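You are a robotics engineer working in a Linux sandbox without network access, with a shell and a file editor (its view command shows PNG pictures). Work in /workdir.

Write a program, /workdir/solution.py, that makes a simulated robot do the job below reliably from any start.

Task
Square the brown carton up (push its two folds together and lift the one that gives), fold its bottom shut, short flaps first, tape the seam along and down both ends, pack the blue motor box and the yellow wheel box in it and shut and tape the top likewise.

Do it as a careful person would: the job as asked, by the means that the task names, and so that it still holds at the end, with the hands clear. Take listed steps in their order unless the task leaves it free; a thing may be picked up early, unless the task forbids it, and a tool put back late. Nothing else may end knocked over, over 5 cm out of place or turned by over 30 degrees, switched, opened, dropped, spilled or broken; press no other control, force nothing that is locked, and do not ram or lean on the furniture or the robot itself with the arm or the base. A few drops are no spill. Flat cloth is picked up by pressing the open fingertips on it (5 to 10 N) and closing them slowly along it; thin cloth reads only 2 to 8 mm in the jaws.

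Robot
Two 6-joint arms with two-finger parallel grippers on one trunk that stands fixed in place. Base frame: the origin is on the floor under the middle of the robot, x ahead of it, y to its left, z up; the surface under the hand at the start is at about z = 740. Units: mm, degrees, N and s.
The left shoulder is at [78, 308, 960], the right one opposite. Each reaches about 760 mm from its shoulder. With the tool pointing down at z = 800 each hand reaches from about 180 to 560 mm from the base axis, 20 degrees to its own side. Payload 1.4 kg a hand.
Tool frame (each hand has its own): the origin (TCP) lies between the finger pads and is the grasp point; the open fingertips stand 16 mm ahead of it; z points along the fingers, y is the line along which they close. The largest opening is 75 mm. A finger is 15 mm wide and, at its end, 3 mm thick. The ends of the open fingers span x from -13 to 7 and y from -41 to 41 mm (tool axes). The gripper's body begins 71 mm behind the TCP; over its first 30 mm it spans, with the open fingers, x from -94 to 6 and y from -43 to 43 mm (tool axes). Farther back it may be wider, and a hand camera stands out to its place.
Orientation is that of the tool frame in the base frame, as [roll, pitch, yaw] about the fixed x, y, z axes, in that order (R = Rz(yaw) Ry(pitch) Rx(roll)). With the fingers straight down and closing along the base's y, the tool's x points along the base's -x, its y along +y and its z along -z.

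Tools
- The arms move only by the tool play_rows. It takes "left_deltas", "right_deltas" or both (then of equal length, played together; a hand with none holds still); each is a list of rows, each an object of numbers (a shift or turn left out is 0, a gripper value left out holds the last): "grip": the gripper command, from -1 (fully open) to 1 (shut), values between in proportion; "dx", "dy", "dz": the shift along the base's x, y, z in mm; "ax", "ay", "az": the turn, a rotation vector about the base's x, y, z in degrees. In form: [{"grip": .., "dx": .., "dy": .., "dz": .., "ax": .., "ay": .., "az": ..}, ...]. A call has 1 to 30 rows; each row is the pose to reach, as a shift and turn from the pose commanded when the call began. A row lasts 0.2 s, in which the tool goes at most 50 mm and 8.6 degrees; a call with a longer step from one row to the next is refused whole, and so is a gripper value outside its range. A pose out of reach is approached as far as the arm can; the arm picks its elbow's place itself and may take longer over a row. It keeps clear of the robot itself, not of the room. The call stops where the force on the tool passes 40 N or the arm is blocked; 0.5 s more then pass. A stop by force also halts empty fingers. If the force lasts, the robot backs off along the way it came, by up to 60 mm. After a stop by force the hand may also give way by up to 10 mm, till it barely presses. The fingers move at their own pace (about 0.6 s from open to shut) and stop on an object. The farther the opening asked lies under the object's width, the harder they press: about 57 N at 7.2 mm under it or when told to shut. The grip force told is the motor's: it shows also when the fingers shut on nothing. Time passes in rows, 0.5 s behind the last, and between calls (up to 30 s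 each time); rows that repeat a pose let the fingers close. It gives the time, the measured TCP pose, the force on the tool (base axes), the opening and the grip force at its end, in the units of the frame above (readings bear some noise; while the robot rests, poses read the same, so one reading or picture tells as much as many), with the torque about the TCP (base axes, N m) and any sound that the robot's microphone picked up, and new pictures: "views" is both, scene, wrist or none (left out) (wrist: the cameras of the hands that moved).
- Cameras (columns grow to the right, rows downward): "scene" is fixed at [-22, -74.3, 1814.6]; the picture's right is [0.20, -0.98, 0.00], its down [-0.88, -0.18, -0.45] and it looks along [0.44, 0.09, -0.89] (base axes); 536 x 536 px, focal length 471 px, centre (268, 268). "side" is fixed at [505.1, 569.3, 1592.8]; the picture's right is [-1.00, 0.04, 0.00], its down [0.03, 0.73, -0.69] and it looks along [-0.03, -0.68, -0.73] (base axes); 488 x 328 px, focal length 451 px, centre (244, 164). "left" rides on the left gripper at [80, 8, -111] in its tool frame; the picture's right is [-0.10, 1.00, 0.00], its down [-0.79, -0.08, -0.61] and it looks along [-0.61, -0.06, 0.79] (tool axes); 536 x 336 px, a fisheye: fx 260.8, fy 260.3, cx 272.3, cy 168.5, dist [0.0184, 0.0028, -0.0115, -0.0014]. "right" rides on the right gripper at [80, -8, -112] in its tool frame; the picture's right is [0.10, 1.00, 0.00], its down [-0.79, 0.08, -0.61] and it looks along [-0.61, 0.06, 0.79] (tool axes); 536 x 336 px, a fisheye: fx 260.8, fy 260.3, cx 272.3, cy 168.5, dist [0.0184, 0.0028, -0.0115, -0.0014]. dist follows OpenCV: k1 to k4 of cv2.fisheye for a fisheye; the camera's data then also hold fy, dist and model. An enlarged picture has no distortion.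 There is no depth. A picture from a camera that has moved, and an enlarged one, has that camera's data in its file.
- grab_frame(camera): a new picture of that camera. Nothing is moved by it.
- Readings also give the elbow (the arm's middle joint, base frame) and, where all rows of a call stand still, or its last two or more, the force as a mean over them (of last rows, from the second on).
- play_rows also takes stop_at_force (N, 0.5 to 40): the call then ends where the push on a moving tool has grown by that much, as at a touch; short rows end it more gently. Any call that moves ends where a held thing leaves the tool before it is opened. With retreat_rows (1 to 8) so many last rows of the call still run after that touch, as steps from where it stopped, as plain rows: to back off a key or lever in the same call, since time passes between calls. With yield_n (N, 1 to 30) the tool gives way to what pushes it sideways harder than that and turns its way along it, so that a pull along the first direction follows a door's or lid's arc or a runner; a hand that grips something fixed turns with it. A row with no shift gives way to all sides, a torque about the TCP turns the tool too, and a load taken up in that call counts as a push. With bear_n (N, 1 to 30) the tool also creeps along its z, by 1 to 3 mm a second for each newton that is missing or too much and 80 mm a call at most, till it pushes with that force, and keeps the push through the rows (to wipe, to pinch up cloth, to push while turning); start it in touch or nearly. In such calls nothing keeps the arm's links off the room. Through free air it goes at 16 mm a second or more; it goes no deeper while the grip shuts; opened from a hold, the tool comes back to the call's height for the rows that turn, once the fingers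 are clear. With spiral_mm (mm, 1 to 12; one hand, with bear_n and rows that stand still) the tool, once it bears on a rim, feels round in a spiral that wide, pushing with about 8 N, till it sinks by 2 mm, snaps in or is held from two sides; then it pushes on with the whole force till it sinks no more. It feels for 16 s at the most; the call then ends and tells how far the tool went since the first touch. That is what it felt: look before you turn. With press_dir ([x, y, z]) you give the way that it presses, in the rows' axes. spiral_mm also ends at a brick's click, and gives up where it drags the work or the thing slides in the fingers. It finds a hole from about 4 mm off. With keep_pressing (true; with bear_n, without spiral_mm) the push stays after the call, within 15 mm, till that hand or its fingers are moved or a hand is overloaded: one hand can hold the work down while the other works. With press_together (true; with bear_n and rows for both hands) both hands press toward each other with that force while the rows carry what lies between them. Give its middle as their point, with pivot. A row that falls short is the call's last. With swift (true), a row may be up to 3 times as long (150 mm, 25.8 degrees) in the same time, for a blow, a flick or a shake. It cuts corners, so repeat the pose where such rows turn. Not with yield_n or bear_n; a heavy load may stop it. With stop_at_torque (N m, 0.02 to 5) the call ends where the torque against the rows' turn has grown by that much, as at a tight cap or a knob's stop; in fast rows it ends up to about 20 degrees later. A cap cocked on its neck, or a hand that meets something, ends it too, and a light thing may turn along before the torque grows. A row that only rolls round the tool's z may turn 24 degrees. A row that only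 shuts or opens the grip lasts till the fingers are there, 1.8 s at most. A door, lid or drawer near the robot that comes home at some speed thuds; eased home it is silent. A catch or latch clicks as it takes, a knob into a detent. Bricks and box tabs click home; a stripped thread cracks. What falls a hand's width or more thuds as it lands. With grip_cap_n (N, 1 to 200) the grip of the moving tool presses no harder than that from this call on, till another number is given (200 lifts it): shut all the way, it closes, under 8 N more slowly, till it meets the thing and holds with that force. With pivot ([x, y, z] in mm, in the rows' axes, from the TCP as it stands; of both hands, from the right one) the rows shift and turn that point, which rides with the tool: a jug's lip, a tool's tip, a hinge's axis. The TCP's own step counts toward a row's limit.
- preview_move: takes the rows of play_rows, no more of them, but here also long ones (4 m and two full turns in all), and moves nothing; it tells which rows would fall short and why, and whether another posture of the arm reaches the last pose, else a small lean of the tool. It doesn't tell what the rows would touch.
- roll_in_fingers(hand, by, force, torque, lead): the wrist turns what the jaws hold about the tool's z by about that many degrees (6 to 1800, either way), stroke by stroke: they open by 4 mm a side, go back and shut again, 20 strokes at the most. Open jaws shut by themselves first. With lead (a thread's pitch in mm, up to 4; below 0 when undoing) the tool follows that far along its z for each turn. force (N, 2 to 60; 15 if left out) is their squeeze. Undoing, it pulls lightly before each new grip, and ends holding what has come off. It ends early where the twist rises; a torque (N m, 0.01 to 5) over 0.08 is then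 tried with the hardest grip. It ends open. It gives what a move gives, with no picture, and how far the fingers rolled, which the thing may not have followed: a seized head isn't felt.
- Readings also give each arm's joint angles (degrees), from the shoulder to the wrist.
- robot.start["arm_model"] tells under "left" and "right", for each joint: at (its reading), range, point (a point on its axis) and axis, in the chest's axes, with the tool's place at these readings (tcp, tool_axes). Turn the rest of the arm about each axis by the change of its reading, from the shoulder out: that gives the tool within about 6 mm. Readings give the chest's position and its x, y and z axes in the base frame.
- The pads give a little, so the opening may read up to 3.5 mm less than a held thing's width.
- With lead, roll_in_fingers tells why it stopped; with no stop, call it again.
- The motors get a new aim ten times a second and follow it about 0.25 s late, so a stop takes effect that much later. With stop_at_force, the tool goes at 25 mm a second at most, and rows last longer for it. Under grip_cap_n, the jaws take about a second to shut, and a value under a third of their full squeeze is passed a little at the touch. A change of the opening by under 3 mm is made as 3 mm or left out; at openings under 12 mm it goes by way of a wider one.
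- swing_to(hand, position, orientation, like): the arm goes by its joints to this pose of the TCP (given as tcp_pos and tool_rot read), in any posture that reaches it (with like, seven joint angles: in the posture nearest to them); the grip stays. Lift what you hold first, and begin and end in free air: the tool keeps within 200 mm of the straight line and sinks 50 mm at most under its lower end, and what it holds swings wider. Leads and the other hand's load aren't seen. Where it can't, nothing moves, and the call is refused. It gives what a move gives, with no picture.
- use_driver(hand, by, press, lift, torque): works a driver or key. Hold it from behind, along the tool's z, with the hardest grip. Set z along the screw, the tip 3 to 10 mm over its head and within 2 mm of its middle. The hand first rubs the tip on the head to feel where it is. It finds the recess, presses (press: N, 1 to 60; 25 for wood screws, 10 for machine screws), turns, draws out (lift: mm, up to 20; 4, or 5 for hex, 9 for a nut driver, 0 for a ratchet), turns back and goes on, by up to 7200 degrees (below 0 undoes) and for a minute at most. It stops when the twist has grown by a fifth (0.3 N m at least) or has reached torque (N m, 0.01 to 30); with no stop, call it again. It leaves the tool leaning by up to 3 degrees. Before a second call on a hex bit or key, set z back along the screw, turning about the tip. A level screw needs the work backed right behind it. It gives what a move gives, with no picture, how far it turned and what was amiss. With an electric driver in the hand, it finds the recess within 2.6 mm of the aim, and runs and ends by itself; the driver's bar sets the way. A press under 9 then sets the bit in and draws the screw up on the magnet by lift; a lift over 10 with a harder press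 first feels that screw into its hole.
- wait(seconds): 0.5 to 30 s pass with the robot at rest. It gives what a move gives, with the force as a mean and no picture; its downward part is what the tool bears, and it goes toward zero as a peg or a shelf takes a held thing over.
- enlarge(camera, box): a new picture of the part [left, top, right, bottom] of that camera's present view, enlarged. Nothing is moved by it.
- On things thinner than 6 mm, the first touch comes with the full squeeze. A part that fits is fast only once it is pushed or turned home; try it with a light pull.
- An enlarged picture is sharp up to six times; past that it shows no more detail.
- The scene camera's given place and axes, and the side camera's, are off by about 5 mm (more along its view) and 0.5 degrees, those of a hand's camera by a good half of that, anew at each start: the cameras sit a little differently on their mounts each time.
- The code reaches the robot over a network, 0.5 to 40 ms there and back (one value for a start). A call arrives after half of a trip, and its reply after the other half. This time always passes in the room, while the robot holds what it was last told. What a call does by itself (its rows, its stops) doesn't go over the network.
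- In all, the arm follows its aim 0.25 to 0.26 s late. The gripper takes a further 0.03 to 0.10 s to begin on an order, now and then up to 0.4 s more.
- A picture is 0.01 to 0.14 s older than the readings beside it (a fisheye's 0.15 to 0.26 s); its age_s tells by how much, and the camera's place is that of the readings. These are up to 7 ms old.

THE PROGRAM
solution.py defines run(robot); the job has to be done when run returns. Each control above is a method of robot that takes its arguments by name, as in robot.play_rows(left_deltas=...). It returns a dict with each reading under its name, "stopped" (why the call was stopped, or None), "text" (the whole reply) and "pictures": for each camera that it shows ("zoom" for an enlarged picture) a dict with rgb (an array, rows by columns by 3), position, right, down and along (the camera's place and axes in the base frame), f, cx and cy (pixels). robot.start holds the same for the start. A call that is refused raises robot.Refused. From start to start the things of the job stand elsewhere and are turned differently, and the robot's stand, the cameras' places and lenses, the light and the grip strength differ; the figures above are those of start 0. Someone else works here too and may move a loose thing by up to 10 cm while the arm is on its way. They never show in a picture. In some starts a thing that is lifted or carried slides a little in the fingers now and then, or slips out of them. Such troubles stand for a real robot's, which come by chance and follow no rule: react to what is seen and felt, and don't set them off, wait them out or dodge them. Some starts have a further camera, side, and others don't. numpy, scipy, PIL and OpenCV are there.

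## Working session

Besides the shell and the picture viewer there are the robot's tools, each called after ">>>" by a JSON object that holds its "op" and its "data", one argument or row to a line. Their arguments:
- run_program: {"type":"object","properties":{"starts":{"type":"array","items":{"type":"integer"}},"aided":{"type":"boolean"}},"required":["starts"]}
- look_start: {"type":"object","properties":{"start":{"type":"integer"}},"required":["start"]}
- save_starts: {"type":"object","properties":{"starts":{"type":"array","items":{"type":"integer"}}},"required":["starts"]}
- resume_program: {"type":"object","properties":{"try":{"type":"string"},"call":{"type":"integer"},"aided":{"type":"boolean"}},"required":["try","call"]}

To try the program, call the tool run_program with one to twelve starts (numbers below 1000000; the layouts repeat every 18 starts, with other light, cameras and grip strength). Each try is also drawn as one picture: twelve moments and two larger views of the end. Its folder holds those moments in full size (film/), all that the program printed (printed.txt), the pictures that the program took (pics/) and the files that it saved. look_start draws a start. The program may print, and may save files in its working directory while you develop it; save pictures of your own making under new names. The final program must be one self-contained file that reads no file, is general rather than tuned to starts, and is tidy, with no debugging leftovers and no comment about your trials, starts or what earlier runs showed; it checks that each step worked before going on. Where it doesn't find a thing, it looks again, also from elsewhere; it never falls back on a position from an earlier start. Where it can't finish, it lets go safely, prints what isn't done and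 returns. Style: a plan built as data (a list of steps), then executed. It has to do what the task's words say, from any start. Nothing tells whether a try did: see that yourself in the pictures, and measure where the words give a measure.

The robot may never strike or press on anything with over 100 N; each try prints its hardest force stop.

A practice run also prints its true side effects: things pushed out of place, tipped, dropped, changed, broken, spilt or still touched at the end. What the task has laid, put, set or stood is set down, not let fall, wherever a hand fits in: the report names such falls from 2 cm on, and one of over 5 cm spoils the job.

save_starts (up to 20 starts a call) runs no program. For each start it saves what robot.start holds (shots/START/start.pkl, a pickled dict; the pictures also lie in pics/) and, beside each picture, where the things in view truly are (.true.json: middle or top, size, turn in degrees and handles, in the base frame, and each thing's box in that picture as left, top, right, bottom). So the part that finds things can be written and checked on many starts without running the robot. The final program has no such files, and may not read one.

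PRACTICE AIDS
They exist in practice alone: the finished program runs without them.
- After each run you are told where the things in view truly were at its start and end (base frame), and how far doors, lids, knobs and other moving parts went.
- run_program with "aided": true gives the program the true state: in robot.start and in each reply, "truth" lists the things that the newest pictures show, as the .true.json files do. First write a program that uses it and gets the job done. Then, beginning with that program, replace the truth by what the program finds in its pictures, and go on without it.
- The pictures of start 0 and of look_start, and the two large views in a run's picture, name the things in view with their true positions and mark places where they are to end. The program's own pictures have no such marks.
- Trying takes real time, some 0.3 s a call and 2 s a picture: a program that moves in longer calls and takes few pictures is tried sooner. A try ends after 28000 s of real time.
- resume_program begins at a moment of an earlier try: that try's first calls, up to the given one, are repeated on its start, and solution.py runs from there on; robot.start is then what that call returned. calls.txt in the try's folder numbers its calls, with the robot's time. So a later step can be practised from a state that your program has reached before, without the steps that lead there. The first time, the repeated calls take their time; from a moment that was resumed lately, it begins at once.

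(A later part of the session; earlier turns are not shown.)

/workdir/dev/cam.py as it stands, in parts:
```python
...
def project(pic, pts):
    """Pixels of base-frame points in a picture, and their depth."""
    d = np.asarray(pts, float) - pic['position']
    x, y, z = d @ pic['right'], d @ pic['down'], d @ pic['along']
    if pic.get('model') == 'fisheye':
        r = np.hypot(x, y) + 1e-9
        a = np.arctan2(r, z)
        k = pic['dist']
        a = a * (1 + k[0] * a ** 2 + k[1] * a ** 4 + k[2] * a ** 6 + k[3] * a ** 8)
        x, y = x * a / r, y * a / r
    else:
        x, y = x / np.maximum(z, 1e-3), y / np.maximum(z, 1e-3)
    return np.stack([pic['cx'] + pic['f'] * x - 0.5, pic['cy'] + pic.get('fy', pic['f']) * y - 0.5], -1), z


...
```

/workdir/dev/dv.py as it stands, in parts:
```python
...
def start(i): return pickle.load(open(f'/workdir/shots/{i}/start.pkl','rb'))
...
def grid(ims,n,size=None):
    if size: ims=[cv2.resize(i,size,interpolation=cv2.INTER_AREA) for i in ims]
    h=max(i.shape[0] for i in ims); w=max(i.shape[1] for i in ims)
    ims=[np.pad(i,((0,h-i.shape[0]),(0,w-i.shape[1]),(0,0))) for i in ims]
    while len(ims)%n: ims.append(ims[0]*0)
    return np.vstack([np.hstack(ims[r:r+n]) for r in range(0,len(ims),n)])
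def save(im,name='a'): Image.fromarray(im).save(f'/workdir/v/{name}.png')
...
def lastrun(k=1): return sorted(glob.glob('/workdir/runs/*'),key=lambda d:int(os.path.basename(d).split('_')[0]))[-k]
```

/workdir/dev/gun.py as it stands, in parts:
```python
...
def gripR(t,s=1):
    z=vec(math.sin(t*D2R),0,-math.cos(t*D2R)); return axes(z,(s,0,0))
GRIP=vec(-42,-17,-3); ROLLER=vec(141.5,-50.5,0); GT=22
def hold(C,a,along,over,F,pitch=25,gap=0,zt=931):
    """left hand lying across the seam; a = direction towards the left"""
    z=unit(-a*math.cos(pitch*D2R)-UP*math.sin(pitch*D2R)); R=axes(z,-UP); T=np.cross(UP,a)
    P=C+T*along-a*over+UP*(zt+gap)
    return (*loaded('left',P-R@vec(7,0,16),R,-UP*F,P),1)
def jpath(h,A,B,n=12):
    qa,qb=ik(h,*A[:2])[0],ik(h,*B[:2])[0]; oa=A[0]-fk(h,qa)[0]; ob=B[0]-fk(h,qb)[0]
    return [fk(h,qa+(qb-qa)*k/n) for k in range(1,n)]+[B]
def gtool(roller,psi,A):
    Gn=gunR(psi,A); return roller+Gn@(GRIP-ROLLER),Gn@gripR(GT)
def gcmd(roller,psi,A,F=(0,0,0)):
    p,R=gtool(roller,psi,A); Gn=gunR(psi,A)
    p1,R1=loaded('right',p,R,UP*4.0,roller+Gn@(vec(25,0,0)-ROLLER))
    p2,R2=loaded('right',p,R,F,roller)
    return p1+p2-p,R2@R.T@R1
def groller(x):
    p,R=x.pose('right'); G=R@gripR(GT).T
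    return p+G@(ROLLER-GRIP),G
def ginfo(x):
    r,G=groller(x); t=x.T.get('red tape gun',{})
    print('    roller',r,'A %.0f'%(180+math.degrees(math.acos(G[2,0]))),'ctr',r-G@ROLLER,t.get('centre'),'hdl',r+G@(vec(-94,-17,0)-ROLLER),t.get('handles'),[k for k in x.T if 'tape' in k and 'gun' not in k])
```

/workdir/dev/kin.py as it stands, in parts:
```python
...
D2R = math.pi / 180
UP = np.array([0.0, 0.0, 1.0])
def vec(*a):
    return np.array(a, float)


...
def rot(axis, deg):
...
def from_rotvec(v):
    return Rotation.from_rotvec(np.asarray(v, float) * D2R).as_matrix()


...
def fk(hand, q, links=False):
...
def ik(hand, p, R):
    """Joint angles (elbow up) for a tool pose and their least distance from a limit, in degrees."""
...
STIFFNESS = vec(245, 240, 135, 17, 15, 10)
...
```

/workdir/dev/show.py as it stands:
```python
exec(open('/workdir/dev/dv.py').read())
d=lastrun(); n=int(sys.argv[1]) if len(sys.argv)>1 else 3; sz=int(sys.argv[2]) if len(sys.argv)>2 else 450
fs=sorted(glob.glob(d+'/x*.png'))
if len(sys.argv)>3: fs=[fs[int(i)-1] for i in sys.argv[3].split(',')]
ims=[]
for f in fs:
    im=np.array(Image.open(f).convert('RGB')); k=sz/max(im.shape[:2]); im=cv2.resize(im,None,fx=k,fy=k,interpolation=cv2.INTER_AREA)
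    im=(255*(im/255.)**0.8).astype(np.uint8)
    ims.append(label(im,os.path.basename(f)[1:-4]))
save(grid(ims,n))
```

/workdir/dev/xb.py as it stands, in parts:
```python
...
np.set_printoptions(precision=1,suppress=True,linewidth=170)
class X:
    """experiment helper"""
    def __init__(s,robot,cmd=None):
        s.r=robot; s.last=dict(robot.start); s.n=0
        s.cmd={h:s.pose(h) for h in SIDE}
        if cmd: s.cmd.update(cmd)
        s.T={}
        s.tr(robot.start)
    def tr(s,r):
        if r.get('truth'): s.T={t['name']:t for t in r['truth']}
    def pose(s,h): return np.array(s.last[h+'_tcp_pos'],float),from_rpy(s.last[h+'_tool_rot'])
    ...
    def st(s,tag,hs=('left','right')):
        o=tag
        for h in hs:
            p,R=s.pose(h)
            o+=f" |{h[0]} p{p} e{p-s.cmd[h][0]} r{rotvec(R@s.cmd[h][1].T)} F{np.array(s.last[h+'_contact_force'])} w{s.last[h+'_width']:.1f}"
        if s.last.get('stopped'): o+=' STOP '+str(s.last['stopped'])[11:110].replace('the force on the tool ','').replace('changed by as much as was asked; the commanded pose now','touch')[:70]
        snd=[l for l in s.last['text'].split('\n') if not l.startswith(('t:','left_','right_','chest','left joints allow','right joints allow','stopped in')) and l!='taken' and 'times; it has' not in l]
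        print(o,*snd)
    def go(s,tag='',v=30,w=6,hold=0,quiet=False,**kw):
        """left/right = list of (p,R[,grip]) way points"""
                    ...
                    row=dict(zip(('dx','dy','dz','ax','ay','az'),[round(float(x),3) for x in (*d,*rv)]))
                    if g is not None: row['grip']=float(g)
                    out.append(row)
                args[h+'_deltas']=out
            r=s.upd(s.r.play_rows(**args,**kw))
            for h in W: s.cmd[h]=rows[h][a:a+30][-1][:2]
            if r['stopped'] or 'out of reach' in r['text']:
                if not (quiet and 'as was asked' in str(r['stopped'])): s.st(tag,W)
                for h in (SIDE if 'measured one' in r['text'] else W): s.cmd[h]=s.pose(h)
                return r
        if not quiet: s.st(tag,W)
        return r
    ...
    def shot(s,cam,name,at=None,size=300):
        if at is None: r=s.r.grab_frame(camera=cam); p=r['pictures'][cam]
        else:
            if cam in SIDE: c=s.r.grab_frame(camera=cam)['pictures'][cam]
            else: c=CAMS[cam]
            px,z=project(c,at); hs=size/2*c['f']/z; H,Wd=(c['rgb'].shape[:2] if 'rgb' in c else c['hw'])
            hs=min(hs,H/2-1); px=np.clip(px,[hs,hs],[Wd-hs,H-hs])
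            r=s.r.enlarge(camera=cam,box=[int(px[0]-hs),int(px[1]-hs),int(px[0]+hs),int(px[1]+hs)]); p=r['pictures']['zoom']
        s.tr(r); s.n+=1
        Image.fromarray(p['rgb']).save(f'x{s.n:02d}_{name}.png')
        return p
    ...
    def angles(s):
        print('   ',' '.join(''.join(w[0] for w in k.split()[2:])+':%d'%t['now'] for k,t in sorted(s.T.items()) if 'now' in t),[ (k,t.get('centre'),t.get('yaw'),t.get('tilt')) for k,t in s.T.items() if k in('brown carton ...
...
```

View /workdir/v/a.png

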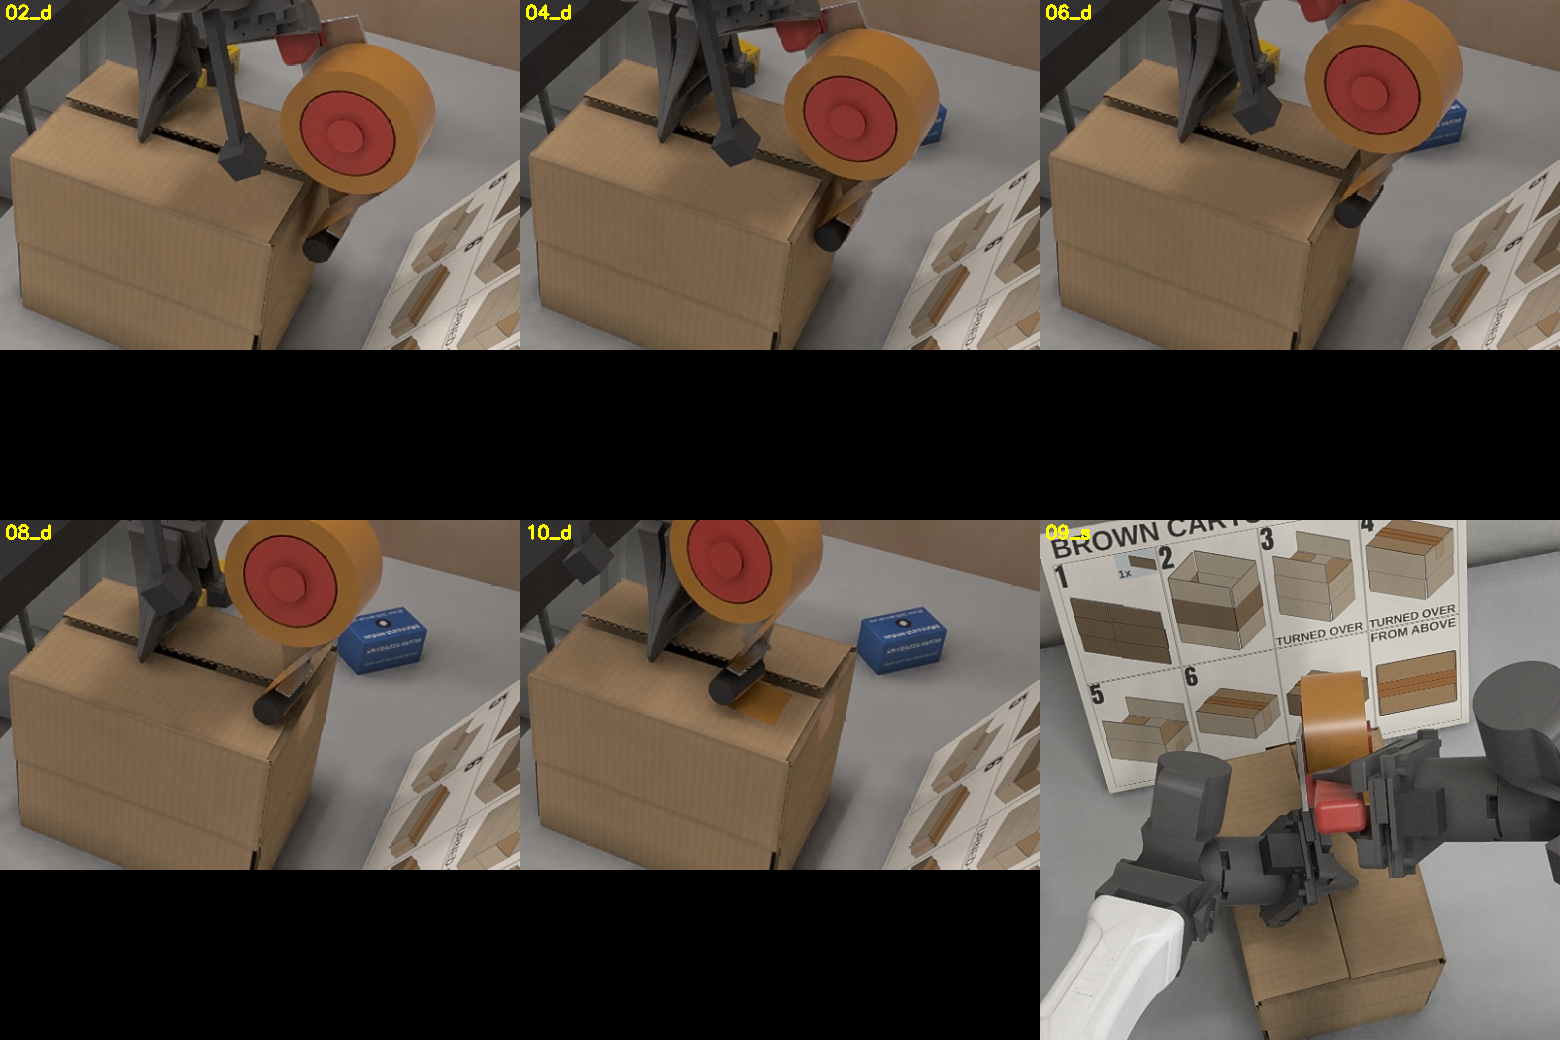

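```bash
cd /workdir; python3 - <<'P'
exec(open('dev/dv.py').read())
d=lastrun()
ims=[np.array(Image.open(f'{d}/{n}.png').convert('RGB')) for n in ('x04_d','x06_d','x08_d','x10_d')]
ims=[cv2.resize(i[110:290,180:380],None,fx=4,fy=4,interpolation=cv2.INTER_CUBIC) for i in ims]
ims=[np.clip(i*1.6,0,255).astype(np.uint8) for i in ims]
save(grid(ims,2))
P
ls runs/034_start9/film
```

```text
00_243s.png
01_243s.png
02_258s.png
03_258s.png
04_258s.png
05_273s.png
06_273s.png
07_290s.png
08_290s.png
09_290s.png
10_290s.png
11_290s.png
```

View /workdir/v/a.png

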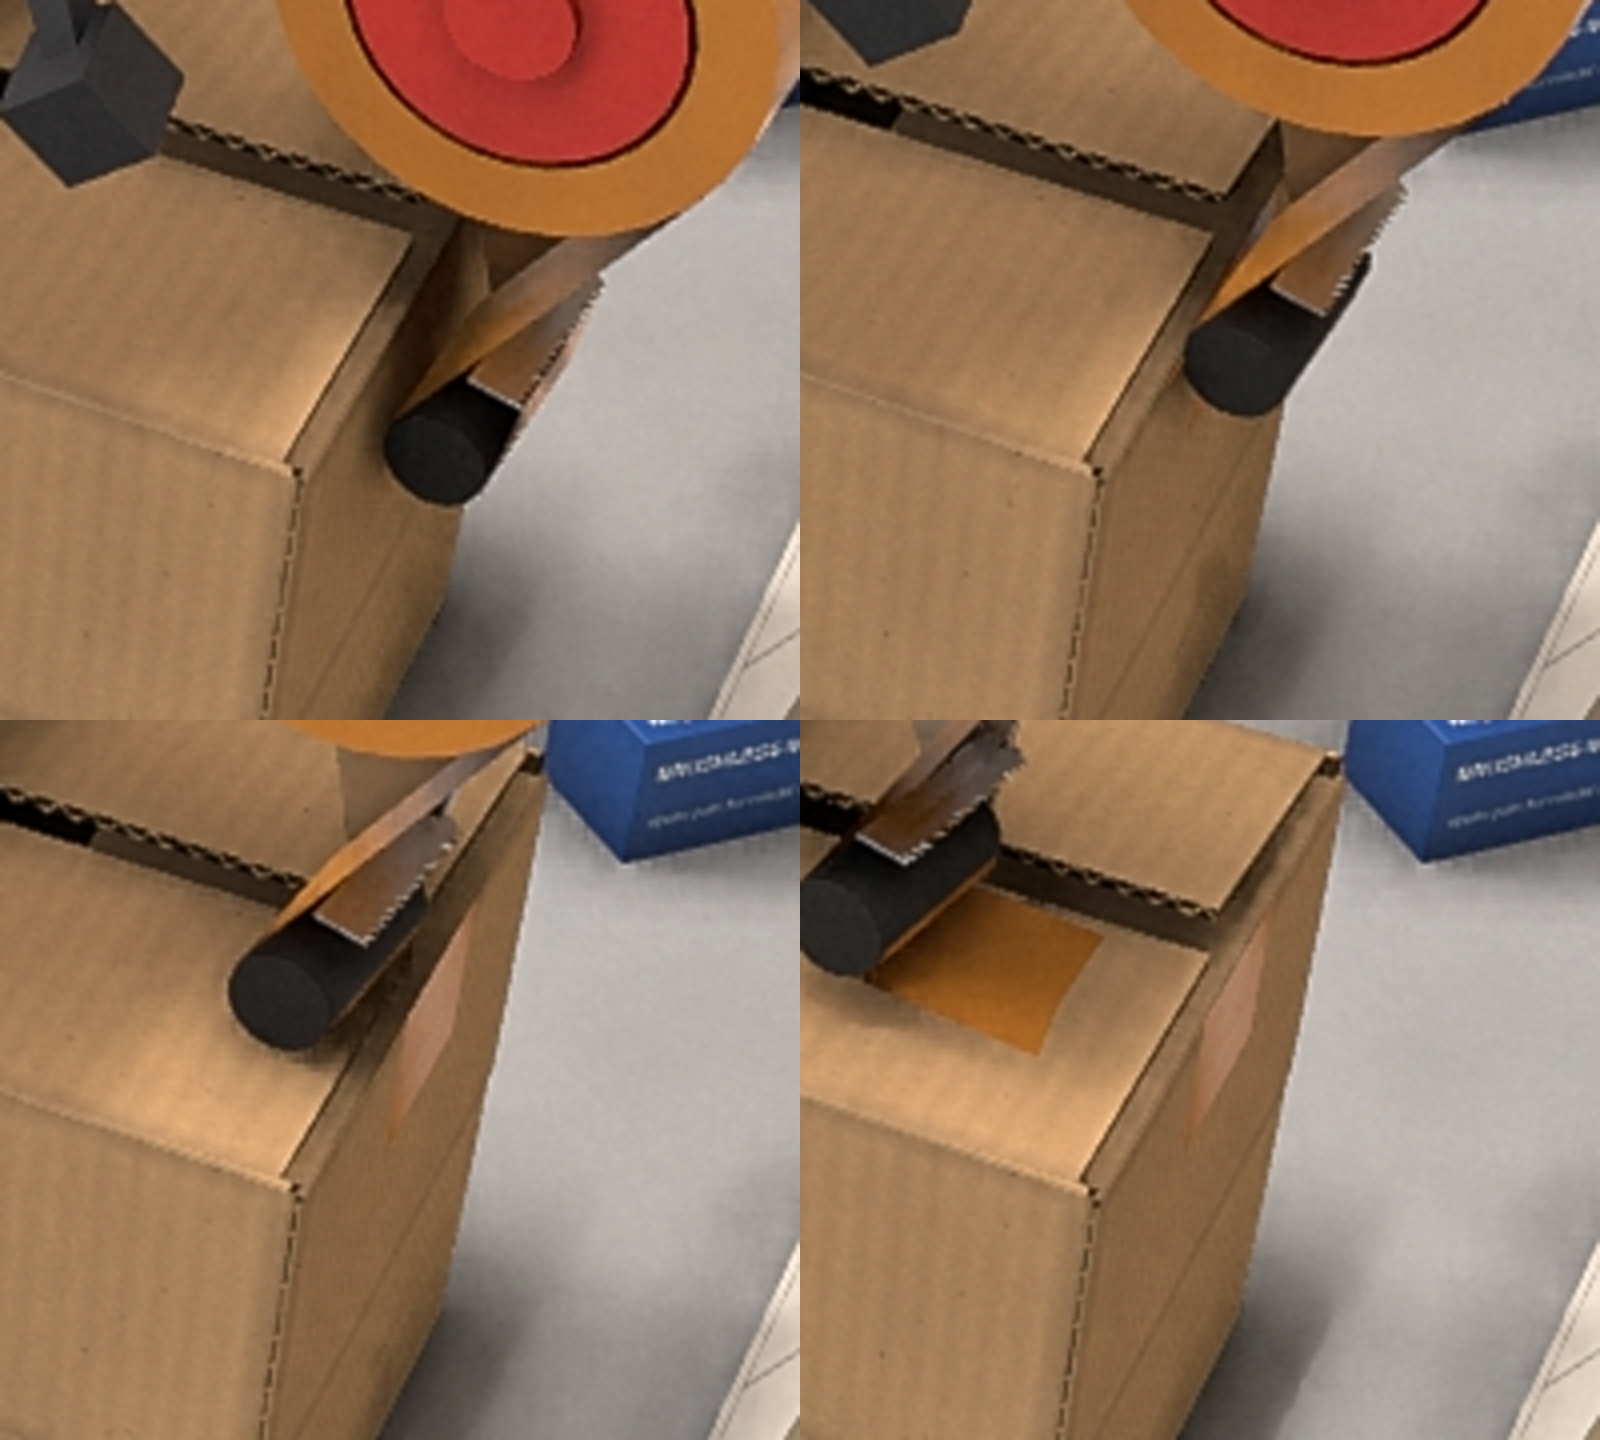

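```bash
cd /workdir; cat >> dev/gun.py <<'P'
FRIC=vec(1.0,1.0,1.0,0.1,0.1,0.1)
def jac(h,p,R,at):
    q=ik(h,p,R)[0]; p0,R0=fk(h,q); loc=R.T@(at-p); J=np.zeros((3,6))
    for i in range(6):
        p1,R1=fk(h,q+np.eye(6)[i]*0.01); J[:,i]=(p1+R1@loc-p0-R0@loc)/(10*D2R)
    return q,J
def gforce(cmd,p,R):
    G=R@gripR(GT).T; r=p+G@(ROLLER-GRIP)
    q,J=jac('right',p,R,r); Jc=jac('right',p,R,p+G@(vec(25,0,0)-GRIP))[1]
    tau=(ik('right',*cmd)[0]-q)*D2R*STIFFNESS-Jc.T@(UP*4.0)
    F=np.linalg.lstsq(J.T/FRIC[:,None],tau/FRIC,rcond=None)[0]
    return F,tau-J.T@F
P
python3 - <<'P'
exec(open('/workdir/dev/dv.py').read()); exec(open('/workdir/dev/gun.py').read())
np.set_printoptions(precision=2)
C=vec(439,7,0); T=vec(-1,0,0)
def g(s,z,nrm,F,A=330,pull=(0,0,0)): return gcmd(C+T*s+UP*z+vec(*nrm)*12,180,A,-vec(*nrm)*F+pull)
for c,e,r in ((gcmd(vec(600,7,885),180,330),(-10.1,2.5,-10.2),(-3.7,6.2,-2.5)),(g(-124,885,-T,4),(14.3,1.7,8.9),(-3.6,-4.8,-4.1)),(g(-124,915,-T,4),(12.6,1.5,5),(-4,-4.3,-3.8)),(g(-100,931,UP,4),(5.4,2.7,3.3),(-3.5,-.8,-3.6)),(g(-20,931,UP,4),(21.2,-2.9,6.9),(-4,-4.7,-7.1))):
    p,R=c[0]+e,from_rotvec(r)@c[1]
    print(*gforce(c,p,R),ik('right',p,R)[0],ik('right',*c)[0]-ik('right',p,R)[0])
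p,R=gtool(vec(450,7,943),180,330); q,J=jac('right',p,R,vec(450,7,943)); print(J/STIFFNESS@J.T*1000)
P
```

```text
[ 4.01  6.82 -3.01] [-8.98 -1.37 10.15 -0.33 -0.05  0.42] [ 23.62  28.06  72.43  22.94  41.21 -57.68] [-1.54 -0.56  3.31 -8.45 -3.98 -1.88]
[-0.58  7.31 -5.04] [-10.32  -1.37   7.54  -0.12  -0.2    0.06] [ 25.16  21.82  81.82  16.4   43.5  -56.14] [-1.49 -0.21  3.1  -2.06 -7.48  2.66]
[-1.53  6.33 -2.65] [-10.23  -1.96   8.97  -0.18  -0.16   0.16] [ 25.19  22.23  74.67  23.97  43.36 -56.49] [-1.52 -0.65  3.4  -2.81 -7.35  3.02]
[ 0.78  6.76 -4.12] [-10.71  -3.96  10.14  -0.1   -0.21   0.01] [ 27.17  15.74  78.09  27.3   47.22 -55.47] [-1.79 -0.93  3.91 -4.09 -6.42  0.38]
[ 0.11  9.97 -8.08] [-12.33  -6.02   6.89   0.18  -0.47  -0.51] [ 33.19  -0.38  97.72  18.85  56.7  -52.58] [ -1.89  -0.95   3.17  -1.37 -10.67   1.59]
[[10.89 -0.6   5.72]
 [-0.6   5.02  2.96]
 [ 5.72  2.96  6.61]]
```

```bash
cd /workdir; cat > dev/mk.sh <<'P'
#!/bin/bash
# mk.sh EXP START [RUN CALL]   (RUN, CALL: restores the commanded poses at that resume point)
cd /workdir
python3 - <<Q > /tmp/cams.py
import pickle,json,glob,os
s=pickle.load(open('shots/$2/start.pkl','rb'))
print('CAMS={')
for c in ('scene','side'):
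    if c not in s['pictures']: continue
    p=s['pictures'][c]
    print(repr(c),':dict(',','.join(f"{k}=np.array({p[k].tolist()})" for k in ('position','right','down','along')),f",f={p['f']},cx={p['cx']},cy={p['cy']},hw={p['rgb'].shape[:2]}),")
print('}')
call=int('0$4'); cmd=None
if '$3':
    f=glob.glob('runs/$3_*')[0]+'/cmd.json'
    if os.path.exists(f):
        L=[e for e in json.load(open(f)) if e[0]<=call]
        if L: cmd=L[-1][1]
print('BASE=',call); print('CMD=',cmd)
Q
cat dev/kin.py dev/cam.py /tmp/cams.py dev/xb.py dev/gun.py dev/$1.py > solution.py
P
python3 - <<'P'
s=open('/workdir/dev/xb.py').read()
s=s.replace('''class X:''','''class Count:
    def __init__(s,r): s.r=r; s.n=BASE; s.start=r.start
    def __getattr__(s,k):
        f=getattr(s.r,k)
        def g(**kw): s.n+=1; return f(**kw)
        return g
class X:''')
s=s.replace("s.r=robot; s.last","s.r=Count(robot); s.log=[]; s.last")
s=s.replace("        if cmd: s.cmd.update(cmd)\n","        if CMD: s.cmd={h:(np.array(c[0]),np.array(c[1])) for h,c in CMD.items()}\n        if cmd: s.cmd.update(cmd)\n        s.save()\n")
s=s.replace("    def tr(s,r):","    def save(s):\n        s.log.append((s.r.n,{h:(c[0].tolist(),c[1].tolist()) for h,c in s.cmd.items()})); json.dump(s.log,open('cmd.json','w'))\n    def tr(s,r):")
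s=s.replace("s.cmd[h]=s.pose(h)\n                return r","s.cmd[h]=s.pose(h)\n                s.save(); return r\n            s.save()")
s=s.replace("and 'times; it has' not in l]","and 'times; it has' not in l and 'stops so far' not in l]")
open('/workdir/dev/xb.py','w').write(s)
P
cat > dev/e16.py <<'P'
def run(robot):
    C=vec(439,7,0); a=vec(0,1,0); T=vec(-1,0,0)
    G=rot(UP,90); g=vec(475,-389,769); R=G@gripR(GT); p=g+G@GRIP
    x=X(robot,dict(left=hold(C,a,25,14,12)[:2],right=(p+UP*80,R)))
    def look(at=(520,8,920),size=200):
        x.shot('side','d',at=at,size=size); x.angles(); ginfo(x)
    def info(tag):
        F,res=gforce(x.cmd['right'],*x.pose('right')); r,G=groller(x)
        print(tag,'roller',r,'F',F,'res',res*(1,1,1,10,10,10),'rip' if 'rip' in x.last['text'].split('heard')[-1][:12] else '')
    x.go('g',right=jpath('right',x.cmd['right'],gcmd(vec(560,-180,960),180,330))+[gcmd(vec(600,7,965),180,330),gcmd(vec(600,7,885),180,330)],hold=2); look(); info('free')
    def g(s,z,nrm,F,A=330,pull=(0,0,0)): return gcmd(C+T*s+UP*z+vec(*nrm)*12,180,A,-vec(*nrm)*F+pull)
    x.go('w',right=[g(-124,885,-T,0),g(-124,885,-T,3)],v=5,hold=1,quiet=True); info('touch')
    for z in range(890,935,5):
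        x.go('w',right=[g(-124,z,-T,3)],v=5,quiet=True); info(z)
    look()
    for k in range(10,91,10):
        n=UP*math.sin(k*D2R)-T*math.cos(k*D2R); t=UP*math.cos(k*D2R)+T*math.sin(k*D2R)
        x.go('w',right=[g(-122,929,n,3+k/45,pull=t*2*min(1,k/30))],v=5,quiet=True); info(k)
    look()
    for s in range(-115,-20,10):
        x.go('w',right=[g(s,931,UP,5,pull=T*2)],v=5,quiet=True); info(s)
    look()
P
bash dev/mk.sh e16 9 033 135
```

```text
(no output)
```

>>> {"op": "resume_program", "data": {
  "try": "033_start9",
  "call": 135,
  "aided": true
}}

```text
start 9: the program ran to its end; ended at 305 s after 35 calls; force stops 0; side effects: carton back bottom is still touched; tape gun is still touched; carton front bottom is still touched; picture: runs/035_start9/film.png
truly, at the start (base frame, mm): blue motor box middle [545.0, 365.0, 764.0], turned -132.0 degrees; brown carton inside top [385.0, 85.0, 828.0], turned -90.0 degrees; yellow wheel box middle [311.0, 380.0, 760.0], turned 75.0 degrees; red tape gun middle [454.0, -346.0, 769.0], turned 10.0 degrees; brown carton right bottom flap middle [340.0, -120.0, 745.0], turned to -0.0 degrees (shut 90.0, open 0.0); brown carton right wall middle [430.0, -120.0, 745.0], turned to 2.0 degrees (shut 90.0, open 0.0); brown carton back bottom flap middle [336.0, -85.0, 752.0], turned to 0.0 degrees (shut 90.0, open 0.0); brown carton back wall middle [430.0, -85.0, 752.0], turned to 178.0 degrees (shut 90.0, open 0.0); brown carton right top flap middle [520.0, -120.0, 745.0], turned to -0.0 degrees (shut 90.0, open 0.0); brown carton back top flap middle [524.0, -85.0, 752.0], turned to 0.0 degrees (shut 90.0, open 0.0)
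truly, at the end (base frame, mm): brown carton middle [428.0, 96.0, 876.0], turned -179.0 degrees; blue motor box middle [545.0, 365.0, 764.0], turned -132.0 degrees; brown carton inside top [429.0, 10.0, 921.0], turned -179.0 degrees; yellow wheel box middle [311.0, 380.0, 760.0], turned 75.0 degrees; brown carton back bottom flap middle [435.0, -34.0, 927.0], turned to 90.3 degrees (shut 90.0, open 0.0); brown carton right bottom flap middle [353.0, 9.0, 923.0], turned to 90.0 degrees (shut 90.0, open 0.0); brown carton front bottom flap middle [429.0, 54.0, 932.0], turned to 82.9 degrees (shut 90.0, open 0.0); red tape gun middle [456.0, -9.0, 1088.0], turned -7.0 degrees; brown carton back wall middle [436.0, -77.0, 876.0], turned to 88.4 degrees (shut 90.0, open 0.0); brown carton right wall middle [310.0, 7.0, 876.0], turned to 91.6 degrees (shut 90.0, open 0.0); brown carton left bottom flap middle [511.0, 10.0, 923.0], turned to 90.0 degrees (shut 90.0, open 0.0); brown carton left wall middle [554.0, 12.0, 876.0], turned to 91.6 degrees (shut 90.0, open 0.0); brown carton back top flap middle [436.0, -77.0, 783.0], turned to -0.5 degrees (shut 90.0, open 0.0); brown carton right top flap middle [310.0, 7.0, 786.0], turned to -0.0 degrees (shut 90.0, open 0.0); brown carton left top flap middle [553.0, 12.0, 787.0], turned to 0.9 degrees (shut 90.0, open 0.0); leaflet middle [729.0, 0.0, 873.0], turned -90.0 degrees
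truly, parts that move: brown carton right bottom flap turns from 90 (shut) to 0 (open) degrees: -0 at the start, -0 to 90 on the way, 90 at the end; brown carton right wall turns from 90 (shut) to 0 (open) degrees: 2 at the start, 2 to 91.6 on the way, 91.6 at the end; brown carton back bottom flap turns from 90 (shut) to 0 (open) degrees: 0 at the start, 0 to 90.3 on the way, 90.3 at the end; brown carton back wall turns from 90 (shut) to 0 (open) degrees: 178 at the start, 88.4 to 178 on the way, 88.4 at the end; brown carton right top flap turns from 90 (shut) to 0 (open) degrees: -0 at the start, -0 to -0 on the way, -0 at the end; brown carton back top flap turns from 90 (shut) to 0 (open) degrees: 0 at the start, -4.6 to 0 on the way, -0.5 at the end; brown carton front bottom flap turns from 90 (shut) to 0 (open) degrees: 84.2 at the start, 82.9 to 84.2 on the way, 82.9 at the end; brown carton left bottom flap turns from 90 (shut) to 0 (open) degrees: 90 at the start, 90 to 90 on the way, 90 at the end
74.2   6.6 937.6] F [-1.1  1.8 -3. ] res [ 0.2  0.6 -0.1 -0.8  0.6  1.6] 
    bbf:90 btf:0 bw:90 fbf:83 lbf:90 ltf:1 lw:89 rbf:90 rtf:0 rw:89 [('brown carton', [437.0, 97.0, 876.0], -179.0, 90)]
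    roller [574.2   6.6 937.6] A 329 ctr [ 545.8    5.7 1085.1] [545.0, 3.0, 1079.0] hdl [ 483.4    5.2 1157.5] [[484.0, 2.0, 1152.0]] []
10 roller [571.    9.9 939.9] F [-1.4  1.7 -3.4] res [-1.   0.8 -0.8 -0.2 -0.1  0.5] 
20 roller [569.8  10.4 940.6] F [-2.1  1.3 -3.2] res [-0.8  0.9 -1.6  0.2 -0.2 -0.1] 
30 roller [569.2  10.1 941. ] F [-2.8  0.9 -3.4] res [-0.5  1.2 -3.   0.8 -0.5 -1.1] 
40 roller [567.8   7.7 940.2] F [-3.3  1.  -3.5] res [-0.7  1.  -2.6  0.9 -0.6 -1.3] 
50 roller [567.1   5.3 940.4] F [-3.5  1.1 -4. ] res [-0.5  1.2 -2.8  0.7 -0.4 -0.9] 
60 roller [566.4   3.4 939.9] F [-3.7  1.  -3.9] res [-0.7  0.9 -2.2  0.6 -0.5 -0.9] 
70 roller [566.7   2.2 939.9] F [-3.9  0.4 -3.8] res [-0.1  1.  -2.2  0.4 -0.2 -0.4] 
80 roller [566.5   1.4 939.7] F [-3.7  0.3 -4.6] res [-0.1  1.1 -3.3  1.  -0.5 -1.3] 
90 roller [566.6  -0.4 939.7] F [-3.6  0.1 -3.4] res [-0.3  0.5 -0.7 -0.1  0.   0.3] 
    bbf:90 btf:0 bw:89 fbf:83 lbf:90 ltf:1 lw:90 rbf:90 rtf:0 rw:90 [('brown carton', [436.0, 97.0, 876.0], -179.0, 90)]
    roller [566.6  -0.4 939.7] A 329 ctr [ 536.7    2.7 1086.9] [537.0, -1.0, 1083.0] hdl [ 473.6    5.  1158.6] [[474.0, 1.0, 1155.0]] []
-115 roller [564.7  -3.  942. ] F [-4.3  0.2 -2.9] res [-0.2  0.1 -0.5  0.3 -0.2 -0.5] 
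-105 roller [559.4  -5.4 944.5] F [-4.2  1.2 -4.2] res [-0.5  0.6 -1.9  0.7 -0.5 -1. ] 
-95 roller [543.8  -5.7 944.6] F [-2.5  2.5 -5.9] res [-0.7  0.2 -1.   0.7 -0.6 -1.2] 
-85 roller [530.4  -3.1 944.3] F [-2.2  2.3 -6.3] res [-0.9  0.3 -1.3  0.7 -0.7 -1.2] 
-75 roller [520.   -2.7 944.2] F [-2.1  1.9 -6.1] res [-0.   0.3 -1.3  0.6 -0.4 -0.9] 
-65 roller [510.1  -2.8 943.9] F [-2.3  1.8 -5.8] res [ 0.   0.1 -1.   0.5 -0.3 -0.9] 
-55 roller [498.7  -3.1 944. ] F [-1.6  2.4 -6.9] res [ 0.   0.7 -1.9  0.6 -0.3 -0.8] 
-45 roller [495.5  -4.6 944.6] F [-3.   1.9 -5.7] res [ 0.3 -0.4 -1.3  1.3 -0.9 -2.4] 
-35 roller [492.3  -7.2 945.4] F [-3.8  2.4 -5.9] res [-0.6 -1.  -1.9  2.5 -2.2 -4.7] 
-25 roller [488.7 -10.4 946.6] F [-4.5  2.9 -5.8] res [-0.3 -1.8 -1.8  3.2 -2.9 -6.2] 
    bbf:90 btf:0 bw:88 fbf:82 lbf:90 ltf:0 lw:91 rbf:90 rtf:0 rw:91 [('brown carton', [428.0, 96.0, 876.0], -179.0, 90)]
    roller [488.7 -10.4 946.6] A 327 ctr [ 454.8   -4.9 1092.9] [456.0, -9.0, 1088.0] hdl [ 389.9    2.  1162.6] [[391.0, -2.0, 1158.0]] []
```

```bash
cd /workdir; python3 dev/show.py 3 530 2,3,4
```

```text
(no output)
```

View /workdir/v/a.png

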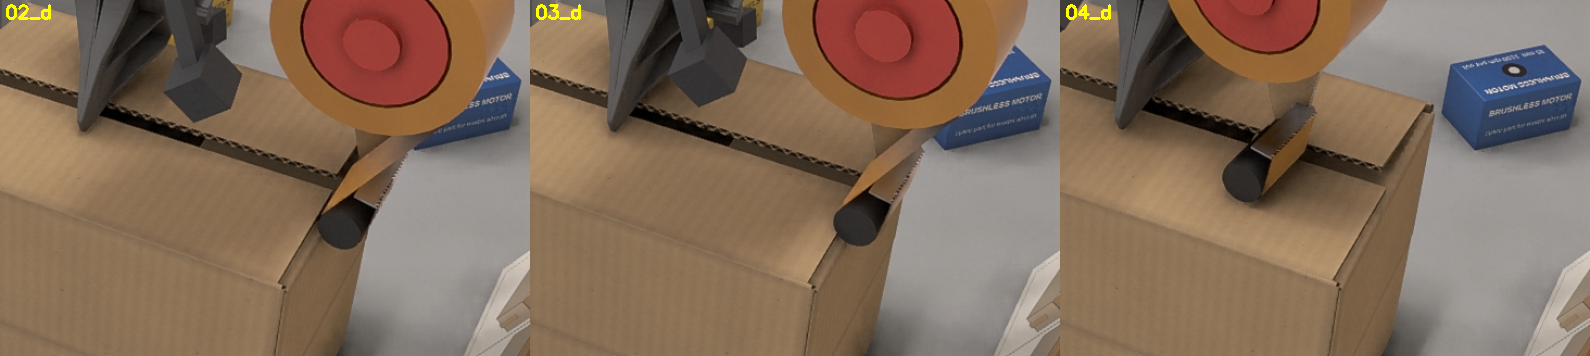

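```bash
cd /workdir; head -22 runs/035_start9/printed.txt | cut -c1-220
```

```text
g |r p[ 536.3    7.5 1064.6] e[ -6.3  -6.  -16.4] r[-1.8  5.7 -1.1] F[ 4.9  1.6 -2.8] w21.9
    bbf:90 btf:0 bw:90 fbf:84 lbf:90 ltf:1 lw:89 rbf:90 rtf:0 rw:89 [('brown carton', [438.0, 96.0, 876.0], -179.0, 90)]
    roller [597.4   3.9 888.4] A 331 ctr [ 571.8    4.4 1036.4] [568.0, 3.0, 1029.0] hdl [ 510.7    4.7 1109.9] [[509.0, 3.0, 1104.0]] []
free roller [597.4   3.9 888.4] F [ 2.   1.9 -1.7] res [ 0.6 -0.3  2.6 -1.7  1.   2.8] 
touch roller [585.    5.1 894.8] F [-2.3  2.1 -4. ] res [-0.7  0.7 -2.9  1.2 -0.8 -1.8] 
890 roller [583.9   4.  897.9] F [-2.5  1.9 -3.3] res [-0.5  0.8 -2.6  1.  -0.6 -1.4] 
895 roller [582.2   4.  901.2] F [-2.6  1.9 -3. ] res [-0.7  0.6 -2.5  1.1 -0.8 -1.7] 
900 roller [580.5   3.6 905.3] F [-2.2  2.3 -3.5] res [-1.2  0.9 -3.   1.3 -1.  -2.1] 
905 roller [579.1   3.2 908.8] F [-2.3  2.1 -3. ] res [-0.8  0.9 -2.8  1.1 -0.7 -1.6] 
910 roller [577.4   3.7 914.4] F [-2.2  1.8 -2. ] res [-0.4  0.5 -0.5 -0.1  0.   0.3] 
915 roller [577.6   3.7 920.8] F [-1.9  2.  -2.4] res [-0.3  0.5 -0.2 -0.5  0.2  0.9] 
920 roller [577.    5.2 924.6] F [-2.2  1.7 -2.4] res [-0.9  1.1 -1.8  0.2 -0.2 -0. ] 
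925 roller [577.1   4.6 930.2] F [-2.1  1.7 -2.2] res [-0.5  0.8 -0.8 -0.3  0.1  0.7] 
930 roller [574.2   6.6 937.6] F [-1.1  1.8 -3. ] res [ 0.2  0.6 -0.1 -0.8  0.6  1.6] 
    bbf:90 btf:0 bw:90 fbf:83 lbf:90 ltf:1 lw:89 rbf:90 rtf:0 rw:89 [('brown carton', [437.0, 97.0, 876.0], -179.0, 90)]
    roller [574.2   6.6 937.6] A 329 ctr [ 545.8    5.7 1085.1] [545.0, 3.0, 1079.0] hdl [ 483.4    5.2 1157.5] [[484.0, 2.0, 1152.0]] []
10 roller [571.    9.9 939.9] F [-1.4  1.7 -3.4] res [-1.   0.8 -0.8 -0.2 -0.1  0.5] 
20 roller [569.8  10.4 940.6] F [-2.1  1.3 -3.2] res [-0.8  0.9 -1.6  0.2 -0.2 -0.1] 
30 roller [569.2  10.1 941. ] F [-2.8  0.9 -3.4] res [-0.5  1.2 -3.   0.8 -0.5 -1.1] 
40 roller [567.8   7.7 940.2] F [-3.3  1.  -3.5] res [-0.7  1.  -2.6  0.9 -0.6 -1.3] 
50 roller [567.1   5.3 940.4] F [-3.5  1.1 -4. ] res [-0.5  1.2 -2.8  0.7 -0.4 -0.9] 
60 roller [566.4   3.4 939.9] F [-3.7  1.  -3.9] res [-0.7  0.9 -2.2  0.6 -0.5 -0.9] 
```

```bash
cd /workdir; grep -n "" runs/035_start9/calls.txt | sed -n 135,142p; cat > dev/e17.py <<'P'
def run(robot):
    C=vec(439,7,0); a=vec(0,1,0); T=vec(-1,0,0)
    x=X(robot)
    def look(at=(540,8,920),size=160):
        x.shot('side','d',at=at,size=size); x.angles()
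    def info(tag):
        F,res=gforce(x.cmd['right'],*x.pose('right')); r,G=groller(x)
        print(tag,'roller',r,'w',G[:,2]*57.3,'F',F,'Fread',x.last['right_contact_force'],[l for l in x.last['text'].split('\n') if 'heard' in l])
    x.go('h',left=hold(C,a,25,10,20),v=5)
    def g(s,z,nrm,F,A=330,pull=(0,0,0)): return gcmd(C+T*s+UP*z+vec(*nrm)*12,180,A,-vec(*nrm)*F+pull)
    z=860
    x.go('w',right=[g(-144,z,-T,0),g(-124,z,-T,0)],v=8,hold=1,quiet=True); info('touch')
    for F in (2,3,4,5,6,7,8):
        x.go('w',right=[g(-124,z,-T,F)],v=5,hold=2,quiet=True); info(F)
        z+=8
        x.go('w',right=[g(-124,z,-T,F)],v=5,quiet=True); info(F)
        if F in (4,6,8): look()
P
bash dev/mk.sh e17 9 035 137
```

```text
135:135 266.8 s play_rows
136:136 273.4 s play_rows
137:137 277.5 s play_rows
138:138 277.5 s enlarge
139:139 280.1 s play_rows
140:140 281.0 s play_rows
141:141 282.0 s play_rows
142:142 282.9 s play_rows
```

>>> {"op": "resume_program", "data": {
  "try": "035_start9",
  "call": 137,
  "aided": true
}}

```text
start 9: the program ran to its end; ended at 297 s after 19 calls; force stops 0; side effects: carton back bottom is still touched; tape gun is still touched; carton front bottom is still touched; picture: runs/036_start9/film.png
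truly, at the start (base frame, mm): blue motor box middle [545.0, 365.0, 764.0], turned -132.0 degrees; brown carton inside top [385.0, 85.0, 828.0], turned -90.0 degrees; yellow wheel box middle [311.0, 380.0, 760.0], turned 75.0 degrees; red tape gun middle [454.0, -346.0, 769.0], turned 10.0 degrees; brown carton right bottom flap middle [340.0, -120.0, 745.0], turned to -0.0 degrees (shut 90.0, open 0.0); brown carton right wall middle [430.0, -120.0, 745.0], turned to 2.0 degrees (shut 90.0, open 0.0); brown carton back bottom flap middle [336.0, -85.0, 752.0], turned to 0.0 degrees (shut 90.0, open 0.0); brown carton back wall middle [430.0, -85.0, 752.0], turned to 178.0 degrees (shut 90.0, open 0.0); brown carton right top flap middle [520.0, -120.0, 745.0], turned to -0.0 degrees (shut 90.0, open 0.0); brown carton back top flap middle [524.0, -85.0, 752.0], turned to 0.0 degrees (shut 90.0, open 0.0)
truly, at the end (base frame, mm): brown carton middle [434.0, 98.0, 876.0], turned -179.0 degrees; blue motor box middle [545.0, 365.0, 764.0], turned -132.0 degrees; brown carton inside top [435.0, 11.0, 921.0], turned -179.0 degrees; yellow wheel box middle [311.0, 380.0, 760.0], turned 75.0 degrees; brown carton back bottom flap middle [435.0, -32.0, 927.0], turned to 90.3 degrees (shut 90.0, open 0.0); brown carton right bottom flap middle [356.0, 10.0, 923.0], turned to 90.0 degrees (shut 90.0, open 0.0); brown carton front bottom flap middle [435.0, 55.0, 932.0], turned to 83.8 degrees (shut 90.0, open 0.0); red tape gun middle [545.0, 0.0, 1062.0], turned -1.0 degrees; brown carton back wall middle [436.0, -76.0, 876.0], turned to 90.2 degrees (shut 90.0, open 0.0); brown carton left bottom flap middle [514.0, 12.0, 923.0], turned to 90.0 degrees (shut 90.0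, open 0.0); brown carton right wall middle [313.0, 10.0, 876.0], turned to 89.8 degrees (shut 90.0, open 0.0); brown carton left wall middle [557.0, 13.0, 876.0], turned to 89.8 degrees (shut 90.0, open 0.0); brown carton back top flap middle [436.0, -77.0, 783.0], turned to -1.7 degrees (shut 90.0, open 0.0); brown carton right top flap middle [313.0, 10.0, 786.0], turned to -0.0 degrees (shut 90.0, open 0.0); brown carton left top flap middle [556.0, 13.0, 787.0], turned to 0.9 degrees (shut 90.0, open 0.0); leaflet middle [729.0, 0.0, 873.0], turned -90.0 degrees
truly, parts that move: brown carton right bottom flap turns from 90 (shut) to 0 (open) degrees: -0 at the start, -0 to 90 on the way, 90 at the end; brown carton right wall turns from 90 (shut) to 0 (open) degrees: 2 at the start, 2 to 89.9 on the way, 89.8 at the end; brown carton back bottom flap turns from 90 (shut) to 0 (open) degrees: 0 at the start, 0 to 90.3 on the way, 90.3 at the end; brown carton back wall turns from 90 (shut) to 0 (open) degrees: 178 at the start, 90.1 to 178 on the way, 90.2 at the end; brown carton right top flap turns from 90 (shut) to 0 (open) degrees: -0 at the start, -0 to -0 on the way, -0 at the end; brown carton back top flap turns from 90 (shut) to 0 (open) degrees: 0 at the start, -1.7 to 0 on the way, -1.7 at the end; brown carton front bottom flap turns from 90 (shut) to 0 (open) degrees: 84.2 at the start, 83.8 to 84.8 on the way, 83.8 at the end; brown carton left bottom flap turns from 90 (shut) to 0 (open) degrees: 90 at the start, 90 to 90 on the way, 90 at the end
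h |l p[411.2   8.1 932.6] e[ 18.5 -28.1  42.1] r[-11.2  -9.2  -5. ] F[ 0.1 -0.5 18.6] w0.0
touch roller [598.3   1.7 875.8] w [ -1.1 -57.3   0.2] F [-0.4  1.8 -1.9] Fread [7.6, 1.4, -2.8] []
2 roller [596.    3.5 875.2] w [ -1.4 -57.3  -0.2] F [-2.4  1.9 -3.1] Fread [6.7, -0.2, -2.0] []
2 roller [594.1   2.4 880.1] w [ -1.5 -57.3   0. ] F [-2.7  1.7 -2.5] Fread [2.5, -0.1, -7.4] []
3 roller [592.5   2.3 880.1] w [ -1.6 -57.3   0. ] F [-3.4  1.9 -2.3] Fread [7.1, 0.9, -1.2] []
3 roller [590.    1.4 885. ] w [ -1.5 -57.3   0.2] F [-3.6  1.6 -1.8] Fread [8.7, 1.9, -3.5] []
4 roller [588.4   1.8 885.9] w [ -1.6 -57.3  -0. ] F [-3.9  2.1 -2.9] Fread [8.8, 1.3, -2.6] []
4 roller [586.3   2.3 890.3] w [ -1.7 -57.3  -0. ] F [-4.4  1.6 -2.6] Fread [5.2, -0.3, -5.1] []
    bbf:90 btf:-1 bw:90 fbf:84 lbf:90 ltf:1 lw:89 rbf:90 rtf:0 rw:89 [('brown carton', [438.0, 97.0, 876.0], -179.0, 90)]
5 roller [584.8   2.2 891.6] w [ -1.7 -57.3   0.1] F [-5.   2.1 -2.5] Fread [9.8, 0.9, -2.4] []
5 roller [581.5   1.5 898.7] w [ -1.8 -57.3   0.1] F [-4.   2.9 -3.6] Fread [2.5, -0.5, -5.5] []
6 roller [580.2   2.3 898.2] w [ -1.9 -57.3  -0.2] F [-5.1  2.5 -3.6] Fread [8.6, 0.6, -1.5] []
6 roller [577.7   2.6 903.5] w [ -2.1 -57.3  -0.2] F [-5.1  2.6 -4. ] Fread [6.7, 0.2, -5.5] []
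    bbf:90 btf:-1 bw:90 fbf:84 lbf:90 ltf:1 lw:89 rbf:90 rtf:0 rw:89 [('brown carton', [438.0, 97.0, 876.0], -179.0, 90)]
7 roller [576.1   2.7 904.9] w [ -2.  -57.3  -0.2] F [-5.6  2.9 -4.3] Fread [9.7, -0.4, -2.0] []
7 roller [574.1   2.9 911.4] w [ -1.7 -57.3  -0. ] F [-5.7  2.7 -3.7] Fread [2.9, -1.6, -6.9] []
8 roller [570.    4.2 910.6] w [ -1.5 -57.3  -0.1] F [-6.3  2.6 -3.7] Fread [10.3, 0.4, -2.5] []
8 roller [569.9   4.7 918.6] w [ -1.2 -57.3  -0.2] F [-6.6  2.  -2.8] Fread [2.5, -1.2, -6.1] ['heard: rip']
    bbf:90 btf:-1 bw:90 fbf:83 lbf:90 ltf:0 lw:89 rbf:90 rtf:0 rw:89 [('brown carton', [434.0, 98.0, 876.0], -179.0, 90)]
```

```bash
cd /workdir; python3 dev/show.py 3 530
```

```text
(no output)
```

View /workdir/v/a.png

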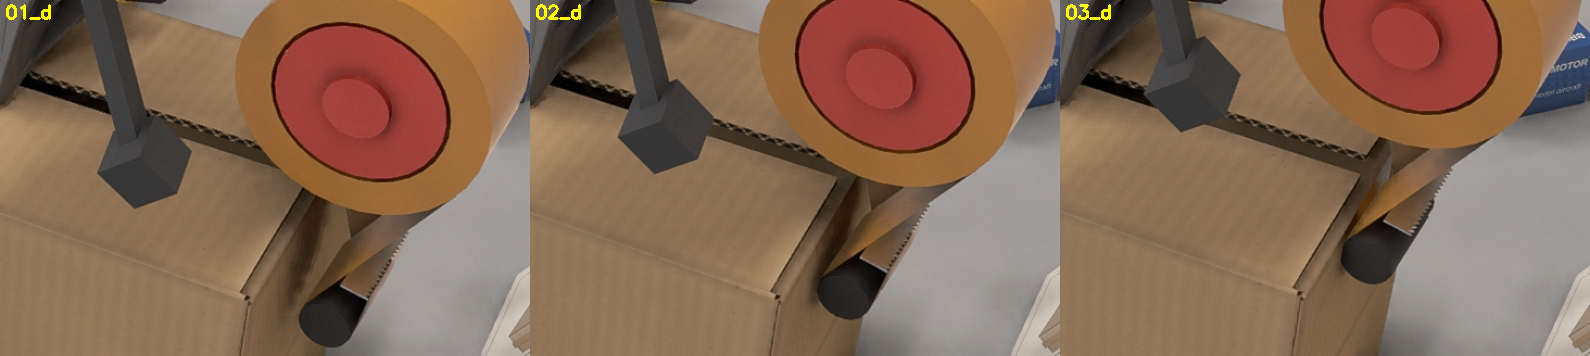

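```bash
cd /workdir; python3 - <<'P'
exec(open('/workdir/dev/dv.py').read()); exec(open('/workdir/dev/gun.py').read())
for A in (340,345,350,355,360):
    print(A,[int(ik('right',*gcmd(vec(x,7,z),180,A,F))[1]) for x,z,F in ((600,881,(0,0,0)),(575,881,(-4,0,0)),(575,905,(-4,0,0)),(575,931,(-4,0,0)),(563,943,(-2,0,-4)))])
P
cat > dev/e17.py <<'P'
def run(robot):
    C=vec(439,7,0); a=vec(0,1,0); T=vec(-1,0,0)
    x=X(robot)
    def look(at=(540,8,920),size=160):
        x.shot('side','d',at=at,size=size); x.angles()
    def info(tag):
        F,res=gforce(x.cmd['right'],*x.pose('right')); r,G=groller(x)
        print(tag,'roller',r,'w',G[:,2]*57.3,'F',F,'Fread',x.last['right_contact_force'],[l for l in x.last['text'].split('\n') if 'heard' in l])
    x.go('h',left=hold(C,a,70,10,20),v=5)
    def g(s,z,nrm,F,A=354,pull=(0,0,0)): return gcmd(C+T*s+UP*z+vec(*nrm)*12+a*6,180,A,-vec(*nrm)*F+pull)
    z=870
    x.go('w',right=[g(-144,z,-T,0),g(-124,z,-T,0)],v=8,hold=1,quiet=True); info('touch')
    for F in (1,2,3,4,5,6):
        x.go('w',right=[g(-124,z,-T,F)],v=5,hold=2,quiet=True); info(F)
        z+=8
        x.go('w',right=[g(-124,z,-T,F)],v=5,quiet=True); info(F)
        if F in (2,4,6): look()
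P
bash dev/mk.sh e17 9 035 137
```

```text
340 [13, 26, 19, 9, 11]
345 [-2, 10, 3, -5, -4]
350 [-18, -4, -12, -20, -19]
355 [-34, -20, -27, -35, -34]
360 [-49, -35, -42, -50, -48]
```

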